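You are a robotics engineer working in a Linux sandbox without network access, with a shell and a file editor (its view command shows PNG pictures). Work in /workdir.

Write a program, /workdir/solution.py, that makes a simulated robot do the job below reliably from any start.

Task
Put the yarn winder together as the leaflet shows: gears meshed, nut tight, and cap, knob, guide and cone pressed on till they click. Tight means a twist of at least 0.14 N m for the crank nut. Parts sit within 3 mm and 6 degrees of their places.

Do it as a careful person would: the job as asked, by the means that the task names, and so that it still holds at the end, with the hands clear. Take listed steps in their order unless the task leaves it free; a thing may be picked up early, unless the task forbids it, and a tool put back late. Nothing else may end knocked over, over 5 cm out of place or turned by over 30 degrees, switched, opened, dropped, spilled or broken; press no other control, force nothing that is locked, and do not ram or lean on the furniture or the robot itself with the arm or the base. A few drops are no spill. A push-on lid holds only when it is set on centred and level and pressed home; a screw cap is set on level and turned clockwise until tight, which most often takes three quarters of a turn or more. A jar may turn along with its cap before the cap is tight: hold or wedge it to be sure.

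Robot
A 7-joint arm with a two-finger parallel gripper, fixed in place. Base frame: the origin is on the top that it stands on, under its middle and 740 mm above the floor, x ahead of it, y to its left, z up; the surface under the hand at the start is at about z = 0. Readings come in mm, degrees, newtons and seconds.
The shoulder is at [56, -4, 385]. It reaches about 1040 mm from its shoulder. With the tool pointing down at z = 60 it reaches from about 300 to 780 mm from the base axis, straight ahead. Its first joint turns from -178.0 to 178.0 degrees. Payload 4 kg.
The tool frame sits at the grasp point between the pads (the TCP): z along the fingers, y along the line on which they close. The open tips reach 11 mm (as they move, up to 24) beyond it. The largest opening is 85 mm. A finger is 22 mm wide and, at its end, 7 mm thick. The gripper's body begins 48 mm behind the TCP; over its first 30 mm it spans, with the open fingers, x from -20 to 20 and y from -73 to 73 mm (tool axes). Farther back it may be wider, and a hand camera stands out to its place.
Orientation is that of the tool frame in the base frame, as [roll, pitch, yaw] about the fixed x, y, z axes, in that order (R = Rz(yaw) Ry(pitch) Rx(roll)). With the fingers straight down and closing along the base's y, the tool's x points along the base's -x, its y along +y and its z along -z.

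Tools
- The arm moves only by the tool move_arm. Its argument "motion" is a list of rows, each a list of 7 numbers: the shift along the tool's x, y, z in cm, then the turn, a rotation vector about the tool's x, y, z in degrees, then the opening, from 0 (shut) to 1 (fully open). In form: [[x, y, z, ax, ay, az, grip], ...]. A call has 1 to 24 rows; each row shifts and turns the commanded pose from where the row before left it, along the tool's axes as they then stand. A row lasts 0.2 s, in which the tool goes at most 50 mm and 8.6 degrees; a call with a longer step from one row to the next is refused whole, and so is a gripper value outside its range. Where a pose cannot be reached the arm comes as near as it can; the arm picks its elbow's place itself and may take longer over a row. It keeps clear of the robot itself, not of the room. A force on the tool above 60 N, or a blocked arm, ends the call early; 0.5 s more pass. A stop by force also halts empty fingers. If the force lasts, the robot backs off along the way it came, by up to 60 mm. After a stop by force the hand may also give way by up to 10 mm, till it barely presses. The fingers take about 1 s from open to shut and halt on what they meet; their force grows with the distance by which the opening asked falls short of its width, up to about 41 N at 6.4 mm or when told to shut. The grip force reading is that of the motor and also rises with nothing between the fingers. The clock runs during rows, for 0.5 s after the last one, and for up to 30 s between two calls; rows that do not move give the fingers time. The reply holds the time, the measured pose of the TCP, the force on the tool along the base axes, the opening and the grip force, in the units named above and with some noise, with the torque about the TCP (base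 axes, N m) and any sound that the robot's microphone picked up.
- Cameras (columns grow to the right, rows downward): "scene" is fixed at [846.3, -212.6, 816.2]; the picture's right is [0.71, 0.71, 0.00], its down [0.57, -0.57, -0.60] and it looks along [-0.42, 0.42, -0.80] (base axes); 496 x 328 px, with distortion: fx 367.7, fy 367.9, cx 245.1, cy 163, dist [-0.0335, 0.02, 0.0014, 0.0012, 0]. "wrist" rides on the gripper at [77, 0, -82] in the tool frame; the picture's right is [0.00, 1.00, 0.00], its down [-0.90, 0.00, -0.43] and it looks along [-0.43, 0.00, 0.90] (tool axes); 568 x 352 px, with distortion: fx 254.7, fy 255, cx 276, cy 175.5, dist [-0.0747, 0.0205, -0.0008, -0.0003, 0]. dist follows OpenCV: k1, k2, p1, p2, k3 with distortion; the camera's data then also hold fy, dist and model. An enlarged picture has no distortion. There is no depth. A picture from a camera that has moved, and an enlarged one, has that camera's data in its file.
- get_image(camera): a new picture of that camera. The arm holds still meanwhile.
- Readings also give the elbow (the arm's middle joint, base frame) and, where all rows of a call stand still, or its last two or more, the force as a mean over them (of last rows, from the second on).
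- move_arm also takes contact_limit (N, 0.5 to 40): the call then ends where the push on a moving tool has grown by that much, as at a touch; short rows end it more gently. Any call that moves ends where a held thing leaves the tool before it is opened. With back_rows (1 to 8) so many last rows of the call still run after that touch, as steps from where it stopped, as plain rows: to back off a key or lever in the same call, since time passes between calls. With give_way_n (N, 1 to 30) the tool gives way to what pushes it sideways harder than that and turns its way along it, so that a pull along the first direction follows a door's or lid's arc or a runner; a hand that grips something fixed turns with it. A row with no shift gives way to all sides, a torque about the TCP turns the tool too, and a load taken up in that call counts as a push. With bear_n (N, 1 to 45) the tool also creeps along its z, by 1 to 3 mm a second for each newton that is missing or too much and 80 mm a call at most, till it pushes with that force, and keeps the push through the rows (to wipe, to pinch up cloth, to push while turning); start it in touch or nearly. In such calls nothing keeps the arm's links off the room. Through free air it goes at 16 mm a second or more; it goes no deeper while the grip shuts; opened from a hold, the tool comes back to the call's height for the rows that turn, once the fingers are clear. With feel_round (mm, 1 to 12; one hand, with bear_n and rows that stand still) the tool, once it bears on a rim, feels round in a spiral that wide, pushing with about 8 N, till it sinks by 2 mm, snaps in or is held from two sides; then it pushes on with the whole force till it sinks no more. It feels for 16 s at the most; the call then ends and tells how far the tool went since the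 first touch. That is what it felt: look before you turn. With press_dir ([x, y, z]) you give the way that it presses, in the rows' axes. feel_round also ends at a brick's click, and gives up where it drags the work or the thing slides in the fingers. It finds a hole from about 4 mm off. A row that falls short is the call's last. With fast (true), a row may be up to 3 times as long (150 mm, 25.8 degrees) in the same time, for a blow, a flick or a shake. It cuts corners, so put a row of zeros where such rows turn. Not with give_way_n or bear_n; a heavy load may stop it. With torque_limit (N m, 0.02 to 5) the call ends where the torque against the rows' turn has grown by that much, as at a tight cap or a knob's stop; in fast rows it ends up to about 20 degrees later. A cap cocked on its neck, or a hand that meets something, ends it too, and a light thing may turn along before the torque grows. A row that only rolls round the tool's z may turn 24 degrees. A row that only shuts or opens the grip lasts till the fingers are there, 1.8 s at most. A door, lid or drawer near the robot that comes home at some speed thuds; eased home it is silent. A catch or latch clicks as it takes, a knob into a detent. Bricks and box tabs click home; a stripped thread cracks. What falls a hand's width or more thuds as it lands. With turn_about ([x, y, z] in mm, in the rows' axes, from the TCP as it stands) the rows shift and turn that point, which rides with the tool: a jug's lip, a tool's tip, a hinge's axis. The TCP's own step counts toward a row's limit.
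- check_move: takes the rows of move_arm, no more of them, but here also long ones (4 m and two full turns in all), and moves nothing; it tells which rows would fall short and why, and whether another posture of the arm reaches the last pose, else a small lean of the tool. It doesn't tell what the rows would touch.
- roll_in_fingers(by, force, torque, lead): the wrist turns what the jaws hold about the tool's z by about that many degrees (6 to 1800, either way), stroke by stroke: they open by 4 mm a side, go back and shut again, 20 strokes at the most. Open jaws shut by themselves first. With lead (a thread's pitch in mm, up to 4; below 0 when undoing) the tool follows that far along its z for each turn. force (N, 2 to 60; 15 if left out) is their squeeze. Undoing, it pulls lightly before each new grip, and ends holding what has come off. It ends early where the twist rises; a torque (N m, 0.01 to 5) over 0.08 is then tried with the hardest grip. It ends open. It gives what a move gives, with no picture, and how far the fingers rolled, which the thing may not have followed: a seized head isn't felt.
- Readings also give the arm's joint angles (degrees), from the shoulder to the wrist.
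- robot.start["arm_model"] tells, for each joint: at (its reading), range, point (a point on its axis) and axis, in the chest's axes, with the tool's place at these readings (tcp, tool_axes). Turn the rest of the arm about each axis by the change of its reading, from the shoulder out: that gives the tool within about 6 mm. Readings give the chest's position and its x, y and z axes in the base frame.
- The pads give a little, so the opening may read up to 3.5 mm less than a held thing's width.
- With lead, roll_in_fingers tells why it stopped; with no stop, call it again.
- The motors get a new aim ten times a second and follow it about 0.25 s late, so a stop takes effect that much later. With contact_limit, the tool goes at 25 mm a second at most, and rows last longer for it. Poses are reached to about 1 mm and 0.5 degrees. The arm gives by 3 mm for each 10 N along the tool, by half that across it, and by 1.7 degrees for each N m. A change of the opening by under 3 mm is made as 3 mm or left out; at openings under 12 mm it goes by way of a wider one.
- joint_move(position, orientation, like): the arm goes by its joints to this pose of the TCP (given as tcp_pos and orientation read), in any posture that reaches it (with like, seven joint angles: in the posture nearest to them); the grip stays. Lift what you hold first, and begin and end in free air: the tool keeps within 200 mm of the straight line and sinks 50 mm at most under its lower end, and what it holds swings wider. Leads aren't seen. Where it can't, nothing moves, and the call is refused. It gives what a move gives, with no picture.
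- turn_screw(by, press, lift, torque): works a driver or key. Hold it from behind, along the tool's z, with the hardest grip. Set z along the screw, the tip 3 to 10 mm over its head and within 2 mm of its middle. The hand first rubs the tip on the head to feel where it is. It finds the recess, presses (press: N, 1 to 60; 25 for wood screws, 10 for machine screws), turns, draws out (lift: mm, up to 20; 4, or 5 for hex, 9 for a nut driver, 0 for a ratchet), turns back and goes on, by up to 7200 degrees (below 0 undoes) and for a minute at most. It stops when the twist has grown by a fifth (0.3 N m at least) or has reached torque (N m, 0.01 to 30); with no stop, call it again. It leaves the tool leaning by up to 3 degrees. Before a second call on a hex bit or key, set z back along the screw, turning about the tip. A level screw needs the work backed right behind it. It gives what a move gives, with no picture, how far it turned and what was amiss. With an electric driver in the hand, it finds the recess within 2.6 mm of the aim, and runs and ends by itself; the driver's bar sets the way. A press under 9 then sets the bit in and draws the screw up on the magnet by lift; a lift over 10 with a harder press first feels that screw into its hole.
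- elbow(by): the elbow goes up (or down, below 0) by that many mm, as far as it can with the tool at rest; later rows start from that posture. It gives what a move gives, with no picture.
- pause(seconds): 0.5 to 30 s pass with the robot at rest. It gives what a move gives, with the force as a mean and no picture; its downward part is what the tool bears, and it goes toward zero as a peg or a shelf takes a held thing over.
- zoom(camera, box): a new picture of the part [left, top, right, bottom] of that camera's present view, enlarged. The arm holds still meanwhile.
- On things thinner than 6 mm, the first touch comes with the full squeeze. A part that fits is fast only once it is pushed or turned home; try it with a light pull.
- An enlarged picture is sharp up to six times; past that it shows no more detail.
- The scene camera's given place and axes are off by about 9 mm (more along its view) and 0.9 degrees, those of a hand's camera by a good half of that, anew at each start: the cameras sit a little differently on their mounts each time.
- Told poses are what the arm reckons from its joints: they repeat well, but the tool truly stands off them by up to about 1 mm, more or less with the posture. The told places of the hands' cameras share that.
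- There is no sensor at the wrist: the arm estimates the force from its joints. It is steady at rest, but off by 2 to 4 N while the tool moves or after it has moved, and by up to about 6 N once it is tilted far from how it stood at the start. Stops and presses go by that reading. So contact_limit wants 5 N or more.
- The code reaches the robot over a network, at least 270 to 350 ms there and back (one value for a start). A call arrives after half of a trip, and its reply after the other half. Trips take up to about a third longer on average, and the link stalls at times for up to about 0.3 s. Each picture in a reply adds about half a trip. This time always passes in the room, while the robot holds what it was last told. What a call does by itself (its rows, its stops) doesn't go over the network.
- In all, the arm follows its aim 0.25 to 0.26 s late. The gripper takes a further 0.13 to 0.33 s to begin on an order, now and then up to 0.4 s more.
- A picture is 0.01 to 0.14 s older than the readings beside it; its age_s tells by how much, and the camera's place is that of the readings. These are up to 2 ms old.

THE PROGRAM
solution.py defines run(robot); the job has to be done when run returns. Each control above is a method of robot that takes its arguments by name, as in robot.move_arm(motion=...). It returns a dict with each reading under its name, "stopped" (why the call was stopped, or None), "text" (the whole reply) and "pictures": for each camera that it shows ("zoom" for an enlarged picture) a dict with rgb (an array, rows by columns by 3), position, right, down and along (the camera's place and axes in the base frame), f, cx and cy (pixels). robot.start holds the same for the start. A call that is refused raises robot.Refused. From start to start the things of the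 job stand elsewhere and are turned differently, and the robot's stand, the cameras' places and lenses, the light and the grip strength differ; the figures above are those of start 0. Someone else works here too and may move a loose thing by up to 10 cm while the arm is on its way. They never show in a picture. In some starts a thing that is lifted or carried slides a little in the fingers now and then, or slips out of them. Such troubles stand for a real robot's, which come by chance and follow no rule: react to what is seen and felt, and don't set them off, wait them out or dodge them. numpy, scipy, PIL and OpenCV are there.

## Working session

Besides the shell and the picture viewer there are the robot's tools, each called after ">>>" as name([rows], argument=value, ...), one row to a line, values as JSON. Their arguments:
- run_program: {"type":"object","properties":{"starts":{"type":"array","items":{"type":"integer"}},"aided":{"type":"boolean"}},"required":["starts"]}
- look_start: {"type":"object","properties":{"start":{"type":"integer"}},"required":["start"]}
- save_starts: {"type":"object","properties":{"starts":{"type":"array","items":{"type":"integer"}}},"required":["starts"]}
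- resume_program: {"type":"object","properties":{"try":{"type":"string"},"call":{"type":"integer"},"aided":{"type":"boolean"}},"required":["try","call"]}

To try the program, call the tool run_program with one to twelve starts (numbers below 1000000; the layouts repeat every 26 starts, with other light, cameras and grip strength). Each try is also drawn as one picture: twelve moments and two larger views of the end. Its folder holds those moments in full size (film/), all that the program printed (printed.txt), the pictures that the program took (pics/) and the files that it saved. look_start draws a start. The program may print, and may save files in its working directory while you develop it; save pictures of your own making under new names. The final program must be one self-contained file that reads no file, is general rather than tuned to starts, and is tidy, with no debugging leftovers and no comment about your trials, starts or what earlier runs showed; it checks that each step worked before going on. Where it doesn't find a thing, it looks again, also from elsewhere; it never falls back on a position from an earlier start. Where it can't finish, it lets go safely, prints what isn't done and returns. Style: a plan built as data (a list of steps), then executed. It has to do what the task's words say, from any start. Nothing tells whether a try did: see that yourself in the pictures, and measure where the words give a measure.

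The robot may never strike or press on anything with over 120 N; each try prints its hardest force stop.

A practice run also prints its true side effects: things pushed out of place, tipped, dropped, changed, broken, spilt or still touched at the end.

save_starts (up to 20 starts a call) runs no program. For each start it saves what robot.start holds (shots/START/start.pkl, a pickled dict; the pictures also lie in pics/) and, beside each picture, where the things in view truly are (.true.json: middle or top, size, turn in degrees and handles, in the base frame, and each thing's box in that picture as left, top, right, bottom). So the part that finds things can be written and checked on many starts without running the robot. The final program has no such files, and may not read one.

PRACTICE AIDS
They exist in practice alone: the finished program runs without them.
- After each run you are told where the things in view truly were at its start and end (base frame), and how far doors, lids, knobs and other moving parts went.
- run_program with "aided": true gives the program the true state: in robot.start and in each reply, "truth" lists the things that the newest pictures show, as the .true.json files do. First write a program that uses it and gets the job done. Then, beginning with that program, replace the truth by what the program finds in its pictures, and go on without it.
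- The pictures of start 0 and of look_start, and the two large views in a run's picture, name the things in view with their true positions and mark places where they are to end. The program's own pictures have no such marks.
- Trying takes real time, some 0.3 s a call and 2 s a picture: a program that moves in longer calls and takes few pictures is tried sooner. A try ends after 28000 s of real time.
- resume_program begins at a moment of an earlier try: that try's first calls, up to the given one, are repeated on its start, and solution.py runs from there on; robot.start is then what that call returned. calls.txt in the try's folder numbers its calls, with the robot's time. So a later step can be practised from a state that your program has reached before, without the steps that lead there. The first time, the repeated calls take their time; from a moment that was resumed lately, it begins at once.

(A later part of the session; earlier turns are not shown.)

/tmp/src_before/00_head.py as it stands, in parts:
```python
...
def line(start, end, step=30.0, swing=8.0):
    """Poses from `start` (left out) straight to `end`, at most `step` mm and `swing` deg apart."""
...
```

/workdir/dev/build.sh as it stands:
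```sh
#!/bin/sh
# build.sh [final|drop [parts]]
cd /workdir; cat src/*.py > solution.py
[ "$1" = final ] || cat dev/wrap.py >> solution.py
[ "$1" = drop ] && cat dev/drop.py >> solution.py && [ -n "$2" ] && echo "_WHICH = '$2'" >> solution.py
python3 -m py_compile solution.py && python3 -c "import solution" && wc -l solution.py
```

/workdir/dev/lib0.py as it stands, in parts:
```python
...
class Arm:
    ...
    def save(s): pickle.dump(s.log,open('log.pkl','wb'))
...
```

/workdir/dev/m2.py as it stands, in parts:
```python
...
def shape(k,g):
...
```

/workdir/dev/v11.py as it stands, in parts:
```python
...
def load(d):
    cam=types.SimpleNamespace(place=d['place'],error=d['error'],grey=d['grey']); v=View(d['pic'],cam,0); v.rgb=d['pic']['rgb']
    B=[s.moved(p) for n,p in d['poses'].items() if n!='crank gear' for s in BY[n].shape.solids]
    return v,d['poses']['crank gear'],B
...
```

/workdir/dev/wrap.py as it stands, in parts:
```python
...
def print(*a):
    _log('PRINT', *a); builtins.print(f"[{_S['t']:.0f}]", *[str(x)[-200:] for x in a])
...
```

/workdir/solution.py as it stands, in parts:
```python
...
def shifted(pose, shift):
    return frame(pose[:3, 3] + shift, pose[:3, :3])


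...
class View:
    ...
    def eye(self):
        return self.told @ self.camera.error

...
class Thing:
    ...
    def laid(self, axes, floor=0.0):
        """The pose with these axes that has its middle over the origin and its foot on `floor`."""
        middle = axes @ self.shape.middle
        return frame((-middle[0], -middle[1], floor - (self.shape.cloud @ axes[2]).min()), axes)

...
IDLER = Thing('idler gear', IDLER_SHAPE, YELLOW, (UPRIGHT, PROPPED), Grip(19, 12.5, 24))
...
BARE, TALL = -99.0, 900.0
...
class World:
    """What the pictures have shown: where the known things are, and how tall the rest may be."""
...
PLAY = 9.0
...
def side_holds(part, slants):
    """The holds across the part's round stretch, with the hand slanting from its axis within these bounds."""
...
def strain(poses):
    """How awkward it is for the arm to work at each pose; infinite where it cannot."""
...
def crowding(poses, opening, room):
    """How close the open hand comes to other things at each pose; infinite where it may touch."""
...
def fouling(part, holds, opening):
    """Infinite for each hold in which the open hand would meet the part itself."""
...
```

```bash
cd /workdir && cat src/40_world.py; ls runs/048_start1066/pics | grep png | tail -32 | tr '\n' ' '
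```

```text
# --------------------------------------------------------------------------------------- things

@dataclass(frozen=True, eq=False)
class Grip:
    """The round stretch of a part that the pads may close on, and its length if it can be held by its ends.

    `tilts` are those of its axis at which the part may be let go; from some it tips into a rest by itself.
    """
    width: float
    low: float
    high: float
    tilts: tuple = (0,)
    ends: float = 0.0
    axis: np.ndarray = field(default_factory=frame)


@dataclass(frozen=True, eq=False)
class Rest:
    """A way to lie: the tilts of the thing's axis, its rolls about that, and how many headings tell it apart."""
    tilts: tuple = (0,)
    headings: int = 1
    rolls: tuple = (0,)
    floor: float = 0.0
    slack: tuple = (10, 10, 0.5, 0.3, 0.3, 10)


@dataclass(frozen=True, eq=False)
class Thing:
    """Its first rest is the one that it comes in. `settle` decides what its outline leaves open.

    `face` points to the side from which it is best seen; a fit has to score `sure` to count.
    """
    name: str
    shape: Shape
    colour: Colour
    rests: tuple = ()
    grip: Grip = None
    settle: callable = None
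    face: tuple = (0, 0, 0)
    sure: float = 0.3

    def laid(self, axes, floor=0.0):
        """The pose with these axes that has its middle over the origin and its foot on `floor`."""
        middle = axes @ self.shape.middle
        return frame((-middle[0], -middle[1], floor - (self.shape.cloud @ axes[2]).min()), axes)

    def end_for_end(self, pose):
        return pose @ frame(2 * self.shape.middle, turn(180, 0, 0))

    @functools.cache
    def resting(self, rest):
        axis = self.grip.axis[:3, :3] if self.grip else np.eye(3)
        return np.array([self.laid(pointing(yaw, tilt) @ turn(0, 0, roll) @ axis.T, rest.floor)
                         for tilt in rest.tilts for yaw in np.arange(0, 360, 360 / rest.headings)
                         for roll in rest.rolls])


def find_pin(view, pose, blockers):
    """The crank gear's pose, turned so that its pin is where the view shows bare metal of its shape."""
    poses = np.array([spun(pose, angle) for angle in range(0, 360, 2)])
    points = carry_each(poses @ CRANK_PIN, np.outer((4, 8, 12, 16), UP))
    metal = sample(cv2.GaussianBlur(view.likeness(GREY), (0, 0), 1.5 / view.grain(pose[:3, 3])), view.project(points))
    pose = poses[(metal * view.shows(points.reshape(-1, 3), blockers).reshape(metal.shape)).sum(1).argmax()]
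    slack = (2, 2, 0.5, 0.2, 0.2, 1)
    found = max((fit(PIN, spun(pose, angle) @ CRANK_PIN, [view], slack, blockers, reaches=(2, 1, 0.6))
                 for angle in range(-12, 13, 4)), key=lambda find: find.support)
    return spun(pose, heading(carry(inverse(pose), found.pose[:3, 3])))


def find_eye(view, pose, blockers):
    """The guide's pose, turned so that its eye is as a closer picture from the same place shows it.

    The glints on the wire allow several fits, so they are averaged by their support.
    """
    view, slack = view.camera.close(carry(pose, EYE_SHAPE.middle), 30), (1.5, 1.5, 1, 0.3, 0.3, 8)
    finds = [fit(EYE, spun(pose, angle), [view], slack, blockers, pose[:3, :3], reaches=(2, 1, 0.6, 0.6))
             for angle in range(0, 360, 12)]
    facing = sum(find.pose[:3, 0] * math.exp(find.support / 2) for find in finds)
    return spun(pose, heading(facing @ pose[:3, :3]))


def find_bore(view, pose, blockers):
    """The knob's pose, end for end if need be: its groove is nearer to the end with the bore."""
    rim = circle(48)
    rim = rim[rim @ unit(carry(inverse(pose), view.eye[:3, 3]) * (1, 1, 0)) > 0.7] * 8.45
    heights = np.arange(10, 30.1, 0.2)
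    light = sample(view.logs.mean(2), view.project(carry(pose, rim + UP * heights[:, None, None]))).mean(1)
    groove = heights[(ndimage.median_filter(light, 21) - light).argmax()]
    return pose if groove < 20 else KNOB.end_for_end(pose)


def find_hub(view, pose, blockers):
    """The cone's pose, rolled about its barrel so that its slanting hub is where the view shows it.

    Its distance is then sought afresh, as the outline tells little about that.
    """
    poses = [spun(pose @ BARREL, angle) @ inverse(BARREL) for angle in range(0, 360, 12)]
    flange = [CONE_SHAPE.solids[0].moved(pose), *blockers]
    pose = max(poses, key=lambda rolled: fit(HUB, rolled, [view], (1,) * 6, flange, reaches=(1.2,)).support)
    ray = unit(carry(pose, CONE_SHAPE.middle) - view.eye[:3, 3])
    return max((fit(CONE, shifted(pose, ray * depth), [view], ANY_WAY, blockers, reaches=(2, 1, 0.6, 0.6))
                for depth in range(-8, 13, 4)), key=lambda find: find.support).pose


def lying(tilt, roll=0):
    return Rest((tilt,), 36, (roll,), slack=(10, 10, 0.5, 1, 1, 10))


ANY_WAY = (10, 10, 6, 10, 10, 10)
UPRIGHT, UPSIDE_DOWN, PROPPED = Rest(), Rest((180,)), Rest((15,), 8, floor=2, slack=ANY_WAY)

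BASE = Thing('base', BASE_SHAPE, CREAM, (Rest(headings=72, slack=(10, 10, 8, 0.5, 0.5, 10)),))
LEAFLET = Thing('leaflet', LEAFLET_SHAPE, WHITE)
BLOCK = Thing('peg block', BLOCK_SHAPE, WOOD, (Rest(headings=48),), sure=0.6)
PIN = Thing('crank pin', PIN_SHAPE, GREY)
EYE = Thing('eye of the guide', EYE_SHAPE, SHINY)
HUB = Thing('hub of the cone', Shape(CONE_SHAPE.forms[1:], CONE_SHAPE.solids[3:]), WHITE)
SMALL_GEAR = Thing('small gear', SMALL_GEAR_SHAPE, WHITE, (UPRIGHT, lying(108)), Grip(19, 18, 40, (0, 108)))
IDLER = Thing('idler gear', IDLER_SHAPE, YELLOW, (UPRIGHT, PROPPED), Grip(19, 12.5, 24))
CRANK_GEAR = Thing('crank gear', CRANK_GEAR_SHAPE, RED, (UPRIGHT, PROPPED), Grip(21.6, 12.5, 24), find_pin)
NUT = Thing('crank nut', NUT_SHAPE, BLACK, (UPRIGHT, lying(90), UPSIDE_DOWN),
            Grip(26, 2.5, 15, (0, 20, 90, 106), 15), sure=0.4)
CAP = Thing('axle cap', CAP_SHAPE, BLUE, (UPRIGHT, lying(90), UPSIDE_DOWN),
            Grip(18, 2.2, 13, (0, 20, 90, 110), 15), sure=0.4)
KNOB = Thing('crank knob', KNOB_SHAPE, WOOD, (lying(90), UPRIGHT), Grip(17, 10, 37, (0, 90), 40), find_bore, sure=0.45)
GUIDE = Thing('yarn guide', GUIDE_SHAPE, BLACK, (Rest(floor=4, slack=(10, 10, 0.5, 1, 1, 10)), lying(90, 90)),
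              Grip(16, 23, 49, (90,)), find_eye, face=(0, -1, 0))
CONE = Thing('winding cone', CONE_SHAPE, WHITE, (Rest((107, 92, 77), 24, (0, 90, 180, 270), slack=ANY_WAY),),
             Grip(35, 8, 80, (107,), axis=BARREL), find_hub, face=(0, 0, -1), sure=0.38)
LOOSE = (BLOCK, CONE, CRANK_GEAR, IDLER, SMALL_GEAR, GUIDE, NUT, KNOB, CAP)


# ---------------------------------------------------------------------------------------- world

CORNER, EXTENT = np.array([-400.0, -1120.0]), np.array([1680, 2240])
COARSE, FINE = 8, 2
BARE, TALL = -99.0, 900.0
WALL_DEPTH, ELBOW_BERTH = 110, 100


def grid(cell, corner=CORNER, extent=EXTENT):
    """The middles of the cells of a grid on the table, as an array of points by x and y."""
    xs, ys = (start + np.arange(cell / 2, size, cell) for start, size in zip(corner, extent))
    return np.stack(np.broadcast_arrays(xs[:, None], ys, 0.0), -1)


class Room:
    """The height of all that is in the hand's way over each spot of the table, and poses that led to setbacks.

    What may be tall over a wide area counts as a wall, which the elbow has to keep off as well.
    """

    def __init__(self, unknown, clouds, snags):
        self.snags = snags
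        split = np.ones((COARSE // FINE,) * 2, np.float32)
        walls = ndimage.distance_transform_edt(unknown == TALL, COARSE) > WALL_DEPTH
        self.wall_distance = np.kron(ndimage.distance_transform_edt(~walls, COARSE) - WALL_DEPTH, split)
        self.heights = np.kron(unknown, split)
        for cloud in clouds:
            np.maximum.at(self.heights, self.cells(cloud), cloud[:, 2])
        self.grown = {}

    def cells(self, points):
        return tuple(np.clip(((points[..., i] - CORNER[i]) / FINE).astype(int), 0, self.heights.shape[i] - 1)
                     for i in (0, 1))

    def clears(self, poses, cloud, aside, above):
        """For each pose of the tool, whether its cloud keeps these distances beside and above everything."""
        if aside not in self.grown:
            cells = round(aside / FINE)
            square = cv2.dilate(self.heights, np.ones((2 * (cells // 2) + 1,) * 2, np.uint8))
            cross = cv2.getStructuringElement(cv2.MORPH_CROSS, (3, 3))
            self.grown[aside] = np.maximum(cv2.dilate(square, cross, iterations=cells - cells // 2), 0)
        points = carry_each(np.float32(poses), np.float32(cloud))
        return (points[..., 2] > self.grown[aside][self.cells(points)] + above).all(1)

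    def cramp(self, poses):
        """For each pose of the tool, the cost of the elbow coming close to a wall."""
        return 5 * np.maximum(ELBOW_BERTH - self.wall_distance[self.cells(elbows_for(poses))], 0)

    def space(self, points, height=0):
        """How far each point on the table is from the nearest thing over this height."""
        taken = cv2.dilate(self.heights, np.ones((3, 3), np.uint8)) > height
        return cv2.distanceTransform(np.uint8(~taken), cv2.DIST_L2, 5)[self.cells(points)] * FINE


class World:
    """What the pictures have shown: where the known things are, and how tall the rest may be."""

    def __init__(self, camera):
        self.camera = camera
        self.poses = {}
        self.doubted = set(LOOSE)
        self.fallen = set()
        self.decoys = []
        self.snags = []
        self.views = []
        self.last_known = {}
        self.fixed = {BASE, LEAFLET}
        self.ground = grid(COARSE)
        self.unknown = np.full(self.ground.shape[:2], TALL, np.float32)

    def solids(self, *without):
        return [solid.moved(pose) for thing, pose in self.poses.items() if thing not in without
                for solid in thing.shape.solids]

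    def middle(self, thing):
        return carry(self.poses[thing], thing.shape.middle)

    def room(self, *without):
        out = self.ground - SHOULDER
        radius, ahead = np.hypot(out[..., 0], out[..., 1]), out[..., 0] > 0.25 * np.abs(out[..., 1])
        unknown = np.where(radius < np.where(ahead, 490, 230), np.minimum(self.unknown, 300), self.unknown)
        unknown[STAND.solids[0].distance(self.ground) < 12] = BARE
        if LEAFLET in self.poses:
            unknown[LEAFLET_SHAPE.solids[1].moved(self.poses[LEAFLET]).distance(self.ground) < 14] = BARE
        clouds = [carry(pose, thing.shape.cloud) for thing, pose in self.poses.items() if thing not in without]
        return Room(unknown, [STAND.cloud, *clouds], self.snags)

    def carve(self, view):
        """Lowers the unknown to the steep lines of sight that end on the table or on a known thing."""
        free = cv2.morphologyEx(np.uint8(view.likeness(TABLE) > 0.5), cv2.MORPH_CLOSE, np.ones((3, 3), np.uint8))
        _, labels, stats, _ = cv2.connectedComponentsWithStats(free)
        free = (labels > 0) & (stats[labels, cv2.CC_STAT_AREA] > 1500)
        free = (free | view.cover(self.solids(LEAFLET, *self.doubted), 4)) & ~view.cover(view.hand, 3)
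        steep = np.linalg.norm(self.ground - view.eye[:3, 3], axis=-1) < 2 * view.eye[2, 3]
        for level in range(0, 450, 15):
            higher = steep & (self.unknown > level)
            columns, rows = np.round(np.clip(view.project(self.ground[higher] + UP * level), -1, 9999)).astype(int).T
            seen = (columns >= 0) & (rows >= 0) & (columns < view.size[1]) & (rows < view.size[0])
            seen[seen] = free[rows[seen], columns[seen]]
            self.unknown[higher] = np.where(seen, level or BARE, self.unknown[higher])

    def map_out(self, base):
        """Starts afresh from this pose of the base and the views taken so far."""
        self.poses = {BASE: frame(base[:3, 3] * (1, 1, 0), turn(0, 0, heading(base[:3, 0])))}
        self.unknown[:] = TALL
        for view in self.views:
            self.carve(view)
        self.place_leaflet()

    def place_leaflet(self):
        """Finds the leaflet by its lower edge: a line of its length that faces the base, with table in front."""
        along = np.arange(-200, 201, 10)
        marks = [(x, y, -1) for x in along for y in (10, 26)] + [(x, y, 1) for x in along for y in (-10, -22)]
        marks = np.array(marks + [(x, y, 3) for x in (-238, -224, 224, 238) for y in (-10, 0, 10)], float)
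        bare = np.float32(self.unknown < 0) * 2 - 1
        best = 0.45
        for yaw in range(-24, 25, 2):
            axes = spun(self.poses[BASE], yaw)[:3, :3]
            feet = carry(self.poses[BASE], grid(6, (-150, 50), (300, 300)).reshape(-1, 3))
            cells = (feet[:, None, :2] + marks[:, :2] @ axes[:2, :2].T - CORNER) / COARSE - 0.5
            scores = sample(bare, cells[..., ::-1]) @ marks[:, 2] / np.abs(marks[:, 2]).sum()
            if scores.max() > best:
                best, self.poses[LEAFLET] = scores.max(), frame(feet[scores.argmax()] * (1, 1, 0), axes)

    def evidence(self, view, thing):
        """For each pixel: 1 where it may show the thing, below 0 where it shows something else."""
        like = view.likeness(thing.colour)
        evidence = like - (1 - like) * (0.3 + 0.7 * view.likeness(TABLE))
        shades = (CREAM, WHITE) if thing.colour in (CREAM, WHITE) else (thing.colour,)
        unlike = [other for other in self.poses if other is not LEAFLET and other.colour not in shades]
        evidence[view.cover(view.hand + self.solids(thing, *unlike, *self.doubted), 2)] = -0.1
        return evidence

    def sightings(self, view, thing):
        """Places where the view shows a patch of the thing's colour and size on the table."""
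        bulk = thing.shape.bulk[0].moved(thing.resting(thing.rests[0])[0])
        size = np.sqrt(np.sort(bulk.half)[1:].prod())
        centre = self.poses.get(BASE, frame(view.eye[:3, 3]))[:2, 3]
        points = grid(max(2.5, size / 4), centre - 620, (1240, 1240)) + UP * bulk.pose[2, 3]
        pixels, spread = view.project(points), size / max(2.5, size / 4)
        like = sample(np.maximum(self.evidence(view, thing), 0), pixels)
        table = cv2.GaussianBlur(sample(view.likeness(TABLE), pixels), (0, 0), 1.6 * spread)
        near, round_about = (cv2.GaussianBlur(like, (0, 0), k * spread) for k in (0.55, 1.6))
        promise = (near - round_about) * np.minimum(table * 4, 1) * (STAND.solids[0].distance(points) > 20)
        peaks = (promise > 0.15) & (promise == ndimage.maximum_filter(promise, int(3 * spread)))
        peaks[peaks] = ~STAND.solids[0].hides(points[peaks], view.eye[:3, 3])
        far = np.linalg.norm(points[peaks][:, :2] - centre, axis=1) / 480
        return list(points[peaks][np.argsort(-promise[peaks] / (1 + far ** 6))])

    def floor_under(self, view, thing, point):
        """The height of the surface that a fallen thing lies on, if the view shows it at the point."""
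        tops = [0.0]
        for other in (self.fixed | {BLOCK}) & set(self.poses) - {LEAFLET}:
            bulk = other.shape.bulk[0].moved(self.poses[other])
            top = bulk.corners[:, 2].max()
            if bulk.distance(view.at_height(view.project(point), top + 10) - UP * 11) < 0:
                tops.append(top)
        return max(tops) if thing in self.fallen else 0.0

    def holders(self, thing):
        """The poses in which the thing may stand in a holder."""
        return [self.poses[BLOCK] @ hole for hole in BLOCK_HOLES] if thing is GUIDE and BLOCK in self.poses else []

    def guesses(self, view, thing, point):
        """Poses, each with its slack, that may explain the thing's colour near the point."""
        if thing in self.poses and length(self.middle(thing) - point) < 25:
            yield self.poses[thing], (3, 3, 0.5, 1, 1, 3)
            if thing in self.fallen and UPSIDE_DOWN in thing.rests:
                yield thing.end_for_end(self.poses[thing]), (3, 3, 0.5, 1, 1, 3)
        if self.holders(thing):
            yield from ((pose, (2, 2, 0.5, 1, 1, 3)) for pose in self.holders(thing)
                        if length(pose[:2, 3] - point[:2]) < 40)
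            if thing not in self.fallen:
                return
        evidence = self.evidence(view, thing)
        for rest in thing.rests if thing in self.fallen else thing.rests[:1]:
            poses = thing.resting(rest).copy()
            poses[:, 2, 3] += self.floor_under(view, thing, point)
            poses[:, :2, 3] += view.at_height(view.project(point), carry(poses[0], thing.shape.middle)[2])[:2]
            tried, matches = [], match_silhouettes(view, evidence, thing.shape, poses)
            for pose, fill in matches:
                axis = (pose @ thing.grip.axis)[:3, 2] if thing.grip else pose[:3, 0]
                is_new = all(angle_between(axis, other) > 12 for other in tried)
                if is_new and len(tried) < 6 and fill > max(0.1, 0.7 * matches[0][1]):
                    tried.append(axis)
                    yield pose, rest.slack

    def recognise(self, view, thing, point):
        """The find that best explains what the view shows near the point."""
        blockers = self.solids(thing, *self.doubted)

        def best_fit(guesses):
            reaches = np.geomspace(max(2.0, thing.shape.radius / 10), 0.6, 5)
            return max(((fit(thing, pose, [view], slack, blockers, reaches=reaches), slack) for pose, slack in guesses),
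                       key=lambda pair: pair[0].support, default=(Find(), None))

        best, slack = best_fit(self.guesses(view, thing, point))
        if 0 < best.score < thing.sure + 0.15 and (thing.shape.radius < 45 or thing is BASE):
            steps = [0 * UP, *circle(6) * 3.5, *circle(9) * 7.5]
            spins = (-5, 0, 5) if thing is BASE else (0,)
            best, _ = best_fit((shifted(spun(best.pose, spin), step), slack) for step in steps for spin in spins)
        if thing in self.fallen and best.score > 0:
            leaning = fit(thing, best.pose, [view], ANY_WAY, blockers)
            best, slack = (leaning, ANY_WAY) if leaning.beats(best) else (best, slack)
        if thing.settle and best.score > thing.sure / 2:
            best = fit(thing, thing.settle(view, best.pose, blockers), [view], slack, blockers, reaches=(2, 1, 0.6))
        return best

    def portrait(self, thing, point):
        return self.camera.close(point, 1.25 * thing.shape.radius + 12)

    def examine(self, thing, point):
        """Takes a close picture at the point and tells whether the thing is there; notes its pose."""
        find = self.recognise(self.portrait(thing, point), thing, point)
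        if find.score > thing.sure:
            self.poses[thing], self.last_known[thing] = find.pose, carry(find.pose, thing.shape.middle)
            self.doubted.discard(thing)
        else:
            self.decoys.append((thing, point))
        return find.score > thing.sure

    def measure(self, thing, pose, slack):
        """Takes a close picture of the thing and fits it."""
        view = self.portrait(thing, carry(pose, thing.shape.middle))
        return fit(thing, pose, [view], slack, self.solids(thing, *self.doubted))

    def resettle(self, thing):
        """Sees how a thing that sits on its post is turned by now."""
        view = self.portrait(thing, self.middle(thing))
        self.poses[thing] = thing.settle(view, self.poses[thing], self.solids(thing))

    def lose(self, thing, pose):
        """Notes that the thing has fallen somewhere near the pose."""
        self.doubted.add(thing)
        self.fallen.add(thing)
        self.last_known[thing] = pose[:3, 3] * (1, 1, 0)

    def promising(self, thing, points):
        """The points, with those last at which the thing was sought in vain."""
        return sorted(points, key=lambda point: sum(sought is thing and length(point - decoy) < 25
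                                                    for sought, decoy in self.decoys))

    def leads(self, thing):
        """Places about which to look for the thing, the likeliest first."""
        if thing in self.last_known:
            yield from [self.last_known[thing]] * 2
        elif self.holders(thing):
            yield from [self.middle(BLOCK)] * 2
        else:
            seen = [self.sightings(view, thing)[:2] for view in self.views]
            yield from self.promising(thing, [point for points in itertools.zip_longest(*seen)
                                              for point in points if point is not None])[:3]
        yield from self.middle(BASE) + np.vstack([np.zeros(3), circle(8) * 300])

    def nearest_part(self, part, reach):
        """The loose part that lies closest to this one, if any is within the reach."""
        cloud = carry(self.poses[part], part.shape.cloud)
        gaps = {other: min(solid.moved(self.poses[other]).distance(cloud).min() for solid in other.shape.solids)
                for other in self.poses if other.grip and other not in (part, *self.fixed)}
        return min((other for other in gaps if gaps[other] < reach), key=gaps.get, default=None)

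    def has_left(self, view, thing):
        """Whether the view shows bare table where the thing was."""
        bulk = thing.shape.bulk[0]
        points = carry(self.poses[thing] @ bulk.pose, circle(8) * bulk.half * 0.5)
        points = points[view.shows(points, self.solids(thing), 8)]
        bare = view.likeness(TABLE) - view.likeness(thing.colour)
        return len(points) > 4 and np.median(sample(bare, view.project(points)[None])) > 0.5

    def glance(self):
        """Takes a wide picture, notices what has moved, and seeks all that is in doubt."""
        view = self.camera.wide()
        self.doubted |= {thing for thing in self.poses if thing not in self.fixed and self.has_left(view, thing)}
        if GUIDE in self.doubted - self.fallen:
            self.doubted.add(BLOCK)
        for thing in LOOSE:
            if thing in self.doubted:
                points = [carry(pose, thing.shape.middle) for pose in self.holders(thing)]
                if thing in self.fallen or not points:
                    points += self.sightings(view, thing)
                points = [point for point in points if view.shows(point[None], border=12)[0]
                          and angle_between(view.eye[:3, 3] - point, UP) < 55]
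                any(self.examine(thing, point) for point in self.promising(thing, points)[:2])
        self.carve(view)
190_zoom.png 191_zoom.png 194_zoom.png 195_zoom.png 198_zoom.png 200_zoom.png 203_zoom.png 204_zoom.png 207_zoom.png 208_zoom.png 212_zoom.png 213_zoom.png 216_zoom.png 217_zoom.png 220_zoom.png 221_zoom.png 225_zoom.png 226_zoom.png 229_zoom.png 230_zoom.png 233_zoom.png 234_zoom.png 238_zoom.png 239_zoom.png 242_zoom.png 243_zoom.png 246_zoom.png 247_zoom.png 251_zoom.png 252_zoom.png 255_zoom.png 256_zoom.png 
```

```bash
cd /workdir && cat src/10_shapes.py | sed -n '1,263p' | grep -n -E "def fingers|WRIST|IDLER|class Grip|def fingertip|SMALL_GEAR =|CRANK_GEAR =|NUT =|CAP =|KNOB =|CONE =|GUIDE =" ; sed -n '/^class Grip/,/^class Thing/p;/^IDLER/,/^BASE/p' src/10_shapes.py | head -90; ls dev
```

```text
223:IDLER_SHAPE = wheel(24.9, 9.5)
243:def fingertip(gap):
248:def fingers(gap):
261:WRIST = [drum(40, -110, -64), drum(47, -345, -100), box((-68, -35), (-22, 22), (-135, -75)),
IDLER_SHAPE = wheel(24.9, 9.5)
CRANK_GEAR_SHAPE = wheel(37.2, 10.8, drum(3.5, 0, 16, CRANK_PIN))
PIN_SHAPE = Shape([Lathe([(0, 0)] + pin(3.35, 0, 16))], [drum(3.4, 0, 16)])
NUT_SHAPE = Shape([Lathe([(3.2, 0), (8, 0), (8, 3.5), (12.8, 3.5), (12.8, 14.5), (3.2, 14.5), (3.2, 0)])],
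                  [drum(13, 0, 15)])
CAP_SHAPE = Shape([Lathe(bore_mouth(5, 10) + [(9, 0)] + rounded_top(9, 15, 2.8))], [drum(9, 0, 15)])
KNOB_SHAPE = Shape([Lathe(bore_mouth(3.7, 15) + [(8.45, 0)] + rounded_top(8.45, 40, 3.8))], [drum(8.5, 0, 40)])
EYE_SHAPE = Shape([Wire(PIGTAIL, 1.5)], [box((-11, 11), (-1, 8), (109, 131))])
GUIDE_SHAPE = Shape(
    [Lathe([(0, 0), (3.4, 0), (4.5, 1.1), (4.5, 16), (8, 16), (8, 49), (3.5, 55), (1.7, 55), (1.7, 109), (0, 109)])],
    [drum(4.5, 0, 16), drum(8, 16, 53), drum(1.8, 53, 109), *EYE_SHAPE.solids])
CONE_SHAPE = Shape(
    [Lathe([(0, 0), (41.8, 0), (41.8, 4.1), (17.8, 4.1), (14.6, 83), (16, 84), (16, 88), (14, 90), (0, 90)], BARREL),
     Lathe(bore_mouth(5.2, 13) + [(10.45, 0), (10.45, 28), (0, 28)])],
    [drum(42, 0, 4, BARREL), drum(17.3, 4, 44, BARREL), drum(15.8, 44, 90, BARREL), drum(10.5, 0, 24)])

STAND = Shape([], [box((-110, 130), (-170, 190), (0, 102)), drum(55, 0, 440, at_x(60)),
                   drum(30, 0, 900, frame((-70, 160, 0)))], step=6)


def fingertip(gap):
    """How far the fingertips reach beyond the TCP at this opening."""
    return 11 + 0.95 * (math.sqrt(57.1 ** 2 - (gap / 2 - 5) ** 2) - 43)


def fingers(gap):
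    """The fingers at this opening, in the tool's frame; the first four solids are their tips."""
    half, tip = gap / 2, fingertip(gap)
    link = frame((0, half + 25, tip - 51), turn(-140 - 1.1 * half, 0, 0))
    finger = [box((-11, 11), (half, half + 7.5), (tip - 38, tip)),
              box((-11, 11), (half, half + 12.5), (tip - 42, tip - 6)),
              box((-19, 19), (half + 2, half + 16), (-70, tip - 39)),
              box((-14, 14), (half + 2, half + 30), (tip - 60, tip - 42)),
              box((-14, 14), (-8, 8), (-6, 55), link)]
    both = [solid.moved(spun(frame(), angle)) for solid in finger for angle in (0, 180)]
    return both + [box((-20, 20), (-62, 62), (-95, -60))]


WRIST = [drum(40, -110, -64), drum(47, -345, -100), box((-68, -35), (-22, 22), (-135, -75)),
         box((-17, 17), (-25, 25), (-38, 2), frame((77, 0, -82), turn(0, -25.5, 0))),
         box((30, 80), (-15, 15), (-135, -98)), box((30, 85), (-50, 50), (-195, -135))]
askew.py
b1.py
build.sh
c1.py
c2.py
c3.py
c4.py
c5.py
c6.py
chk.py
d1.py
d10.py
d2.py
d3.py
d4.py
d5.py
d6.py
d7.py
d8.py
d9.py
drop.py
e1.py
e2.py
e3.py
e4.py
ed.py
fit0.py
g1.py
g10.py
g11.py
g12.py
g13.py
g14.py
g2.py
g3.py
g4.py
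g5.py
g6.py
g7.py
g8.py
g9.py
h1.py
h2.py
h3.py
kin0.py
lib0.py
m1.py
m2.py
m3.py
m4.py
mont.py
o.py
q1.py
q2.py
resume.py
s1.py
sheet.py
t_hand.py
v1.py
v10.py
v11.py
v12.py
v13.py
v2.py
v3.py
v4.py
v5.py
v6.py
v7.py
v8.py
v9.py
wrap.py
x1.py
x2.py
x3.py
```

```bash
cd /workdir && cat dev/mont.py | head -30; python3 - <<'E'
from PIL import Image
import glob,json
fs=['190','191','194','195','203','204','229','230']
ims=[Image.open(f'runs/048_start1066/pics/{f}_zoom.png').convert('RGB') for f in fs]
W=Image.new('RGB',(4*400,2*300))
for i,im in enumerate(ims):
    im=im.copy(); im.thumbnail((400,300)); W.paste(im,((i%4)*400,(i//4)*300))
W.save('out/m1066.png')
for f in fs:
    d=json.load(open(f'runs/048_start1066/pics/{f}_zoom.json')); print(f,{k:d[k] for k in ('position','along') if k in d})
E
```

```text
import sys, cv2, numpy as np
# usage: mont.py out cols scale files...
out=sys.argv[1]; cols=int(sys.argv[2]); sc=float(sys.argv[3])
ims=[]
for f in sys.argv[4:]:
    im=cv2.imread(f)
    if sc!=1: im=cv2.resize(im,None,fx=sc,fy=sc,interpolation=cv2.INTER_AREA if sc<1 else cv2.INTER_CUBIC)
    cv2.putText(im,f.split('/')[-1][:-4],(3,14),0,0.45,(0,255,255),1)
    ims.append(im)
h=max(i.shape[0] for i in ims); w=max(i.shape[1] for i in ims)
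rows=(len(ims)+cols-1)//cols
M=np.zeros((rows*h,cols*w,3),np.uint8)
for k,i in enumerate(ims):
    M[(k//cols)*h:(k//cols)*h+i.shape[0],(k%cols)*w:(k%cols)*w+i.shape[1]]=i
cv2.imwrite(out,M)
190 {'position': [31.1, 275.7, 229.8], 'along': [0.2819, -0.3527, -0.8923]}
191 {'position': [31.2, 275.7, 229.8], 'along': [0.2818, -0.3527, -0.8923]}
194 {'position': [307.9, 206.3, 156.1], 'along': [-0.9427, -0.0018, -0.3337]}
195 {'position': [307.9, 206.3, 156.1], 'along': [-0.9427, -0.0018, -0.3336]}
203 {'position': [158.7, 377.1, 128.0], 'along': [-0.4756, -0.8118, -0.3388]}
204 {'position': [158.7, 377.1, 128.0], 'along': [-0.4756, -0.8118, -0.3387]}
229 {'position': [307.5, 206.5, 155.7], 'along': [-0.9437, -0.0021, -0.331]}
230 {'position': [307.5, 206.4, 155.7], 'along': [-0.9437, -0.0021, -0.3309]}
```

View /workdir/out/m1066.png

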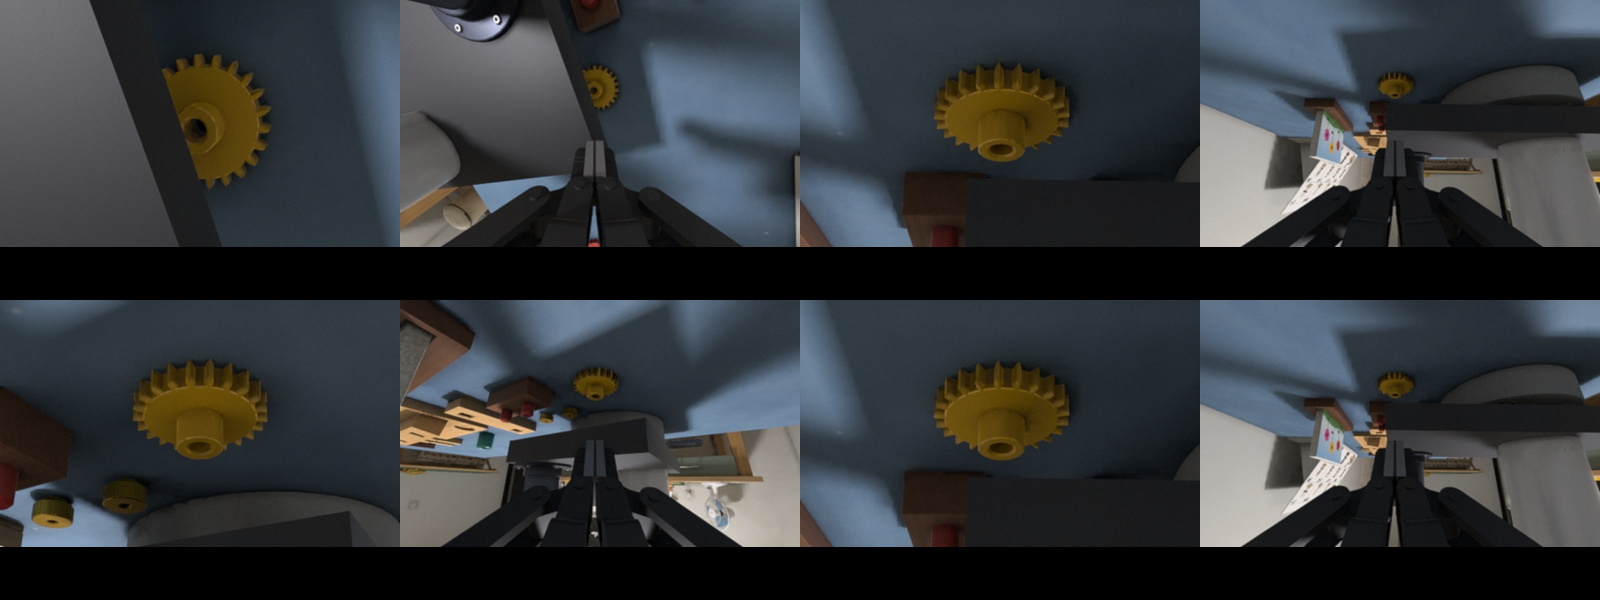

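```bash
cd /workdir && cat > dev/near.py <<'E'
import sys; sys.path.insert(0,'/workdir')
from solution import *
import solution as S
np.set_printoptions(suppress=True, linewidth=200, precision=1)
class Cam: pass
w=World(Cam()); w.unknown[:]=BARE
room=w.room()
j=np.array([60,40,0,100,0,40,0.])
for part in (IDLER,):
    for xy in ((64,281),(59,240),(59,225),(59,215),(59,205),(59,195)):
        pose=shifted(part.laid(np.eye(3)),np.array([*xy,0.]))
        H=side_holds(part,(0,72)); P=pose@H.poses
        st=strain(P); ok=np.isfinite(st)
        cr=np.full(len(P),np.inf); cr[ok]=crowding(P[ok],H.width+PLAY,room)
        fo=np.full(len(P),np.inf); ok2=np.isfinite(cr)
        if ok2.any(): fo[ok2]=fouling(part,H.poses[ok2],H.width+PLAY)
        sl=np.degrees(np.arccos(-P[:,2,2])).round()
        print(part.name,xy,len(P),'strain ok',ok.sum(),'crowd ok',ok2.sum(),'foul ok',np.isfinite(fo).sum(),'slants',sorted(set(sl)),'->',sorted(set(sl[np.isfinite(fo)])), (H.costs+st+cr+fo).min())
E
python3 dev/near.py; cat dev/resume.py; cat dev/drop.py | head -40
```

```text
idler gear (64, 281) 912 strain ok 311 crowd ok 186 foul ok 186 slants [np.float64(0.0), np.float64(18.0), np.float64(36.0), np.float64(45.0), np.float64(54.0), np.float64(63.0), np.float64(72.0)] -> [np.float64(0.0), np.float64(18.0), np.float64(36.0), np.float64(45.0)] 20.00000225734979
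idler gear (59, 240) 912 strain ok 258 crowd ok 70 foul ok 70 slants [np.float64(0.0), np.float64(18.0), np.float64(36.0), np.float64(45.0), np.float64(54.0), np.float64(63.0), np.float64(72.0)] -> [np.float64(18.0), np.float64(36.0), np.float64(45.0)] 38.265625
idler gear (59, 225) 912 strain ok 233 crowd ok 48 foul ok 48 slants [np.float64(0.0), np.float64(18.0), np.float64(36.0), np.float64(45.0), np.float64(54.0), np.float64(63.0), np.float64(72.0)] -> [np.float64(18.0), np.float64(36.0), np.float64(45.0)] 40.45429990660858
idler gear (59, 215) 912 strain ok 230 crowd ok 26 foul ok 26 slants [np.float64(0.0), np.float64(18.0), np.float64(36.0), np.float64(45.0), np.float64(54.0), np.float64(63.0), np.float64(72.0)] -> [np.float64(18.0), np.float64(36.0), np.float64(45.0)] 45.90349133215189
idler gear (59, 205) 912 strain ok 217 crowd ok 1 foul ok 1 slants [np.float64(0.0), np.float64(18.0), np.float64(36.0), np.float64(45.0), np.float64(54.0), np.float64(63.0), np.float64(72.0)] -> [np.float64(18.0)] 89.69767856719979
idler gear (59, 195) 912 strain ok 220 crowd ok 0 foul ok 0 slants [np.float64(0.0), np.float64(18.0), np.float64(36.0), np.float64(45.0), np.float64(54.0), np.float64(63.0), np.float64(72.0)] -> [] inf
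# resume.py TRY 'title part' ['stop title part'] [CALL 'lost part'] : builds solution.py that resumes there; prints the call number
import sys,pickle,zlib,base64,os,numpy as np
os.system('dev/build.sh')
s=open('solution.py').read()
if sys.argv[1]!='-':
    D=pickle.load(open(f'runs/{sys.argv[1]}/log.pkl','rb')); C=[c for c in D['ckpt'] if sys.argv[2] in c['title']][0]
    if len(sys.argv)>4:
        n=C['call']=int(sys.argv[4]); r=[c for c in D['calls'] if not isinstance(c[2],str)][n-1-D['ckpt'][0]['call']][2]; nm=sys.argv[5]
        C['readings']={k:v for k,v in r.items() if k!='pictures'}; C.pop('aim'); C['opening']=0.0; del C['poses'][nm]; C['doubted'].append(nm); C['fallen'].append(nm); C['last'][nm]=np.array(r['tcp_pos'])*(1,1,0)
    s=s.replace('_RESUME = None','_RESUME = '+repr(base64.b64encode(zlib.compress(pickle.dumps(C))).decode())); print(C['title'],'call',C['call'])
if len(sys.argv)>3: s=s.replace('_STOP = None',f'_STOP = {sys.argv[3]!r}')
if os.environ.get('PRE'): s+=open(os.environ['PRE']).read()
open('solution.py','w').write(s)


# ---- dev: let each part go once above the base
_old_hover = Hand.hover
_DROPPED = set()
def _hover(self, target, height):
    part = self.load.part
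    rng = np.random.default_rng([int(abs(v) * 10) for v in _S['start']['tcp_pos']] + [int(self.camera.lens[0, 0] * 100), len(part.name), len(_DROPPED)])
    if target[2, 3] > 15 and target[2, 2] > 0.99 and part not in _DROPPED and any(w in part.name for w in _WHICH.split()):
        _DROPPED.add(part)
        room = self.world.room(); cloud = np.vstack([*hand_clouds(45), carry(inverse(self.load.hold), part.shape.cloud)])
        for k in range(300):
            spot = carry(self.world.poses[BASE], (rng.uniform(-135, 115), rng.uniform(-38, 38), 0))
            pose = frame((*spot[:2], target[2, 3] + height + 8 + k / 5), target[:3, :3]) @ self.load.hold
            if length(spot[:2] - target[:2, 3]) > 25 and room.clears(pose[None], cloud, 16, 14)[0] and np.isfinite(strain(pose[None])[0]): break
        self.travel(pose)
        _log('DROP', part.name, carry(inverse(self.world.poses[BASE]), self.load_pose[:3, 3]))
        self.arm.jaws(self.load.width + 30); self.arm.jaws(0)
        self.check_way(False)
    _old_hover(self, target, height)
Hand.hover = _hover
_LIMIT = 3000
_WHICH = 'gear nut cap knob guide cone'
```

```bash
cd /workdir && cat runs/048_start1066/pics/204_zoom.json; cat > dev/plate.py <<'E'
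import sys,json,cv2,numpy as np,itertools
def load(f):
    d=json.load(open(f[:-4]+'.json')); return cv2.imread(f),d
def proj(d,P):
    Q=(np.array(P,float)-d['position'])@np.array([d['right'],d['down'],d['along']]).T
    return np.c_[d['cx']+d['f']*Q[:,0]/Q[:,2],d['cy']+d['f']*Q[:,1]/Q[:,2]],Q[:,2]
def draw(im,d,P,c,s):
    p,z=proj(d,P)
    for a,b,za,zb in zip(p,p[1:],z,z[1:]):
        if za>20 and zb>20 and np.abs(a).max()<5000: cv2.line(im,tuple(np.int32((a+.5)*s)),tuple(np.int32((b+.5)*s)),c,1)
def boxlines(x,y,z):
    C=list(itertools.product(x,y,z))
    return [np.linspace(a,b,30) for a,b in itertools.combinations(C,2) if sum(u!=v for u,v in zip(a,b))==1]
if __name__=='__main__':
    X,Y,Z,R,H,CX=eval(sys.argv[1]); out=[]
    for f in sys.argv[2:]:
        im,d=load(f); s=800/im.shape[1]; im=cv2.resize(im,None,fx=s,fy=s,interpolation=cv2.INTER_CUBIC)
        im=np.uint8(255*(im/255)**0.6)
        for L in boxlines(X,Y,Z): draw(im,d,L,(0,255,255),s)
        t=np.linspace(0,2*np.pi,100)
        for h in (0,H): draw(im,d,np.c_[CX+R*np.cos(t),R*np.sin(t),0*t+h],(0,255,0),s)
        out.append(cv2.resize(im,(800,496)))
    cv2.imwrite('out/plate.png',np.vstack([np.hstack(out[i:i+2]) for i in range(0,len(out),2)]))
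E
P=runs/048_start1066/pics; python3 dev/plate.py "(-110,130),(-170,190),(70,102),150,40,0" $P/191_zoom.png $P/195_zoom.png $P/204_zoom.png $P/000_scene.png
```

```text
{"position": [158.7, 377.1, 128.0], "right": [0.8634, -0.5045, -0.0034], "down": [-0.1681, -0.2941, 0.9409], "along": [-0.4756, -0.8118, -0.3387], "f": 237.2, "cx": 275.7, "cy": 174.3, "age_s": 0.078}
```

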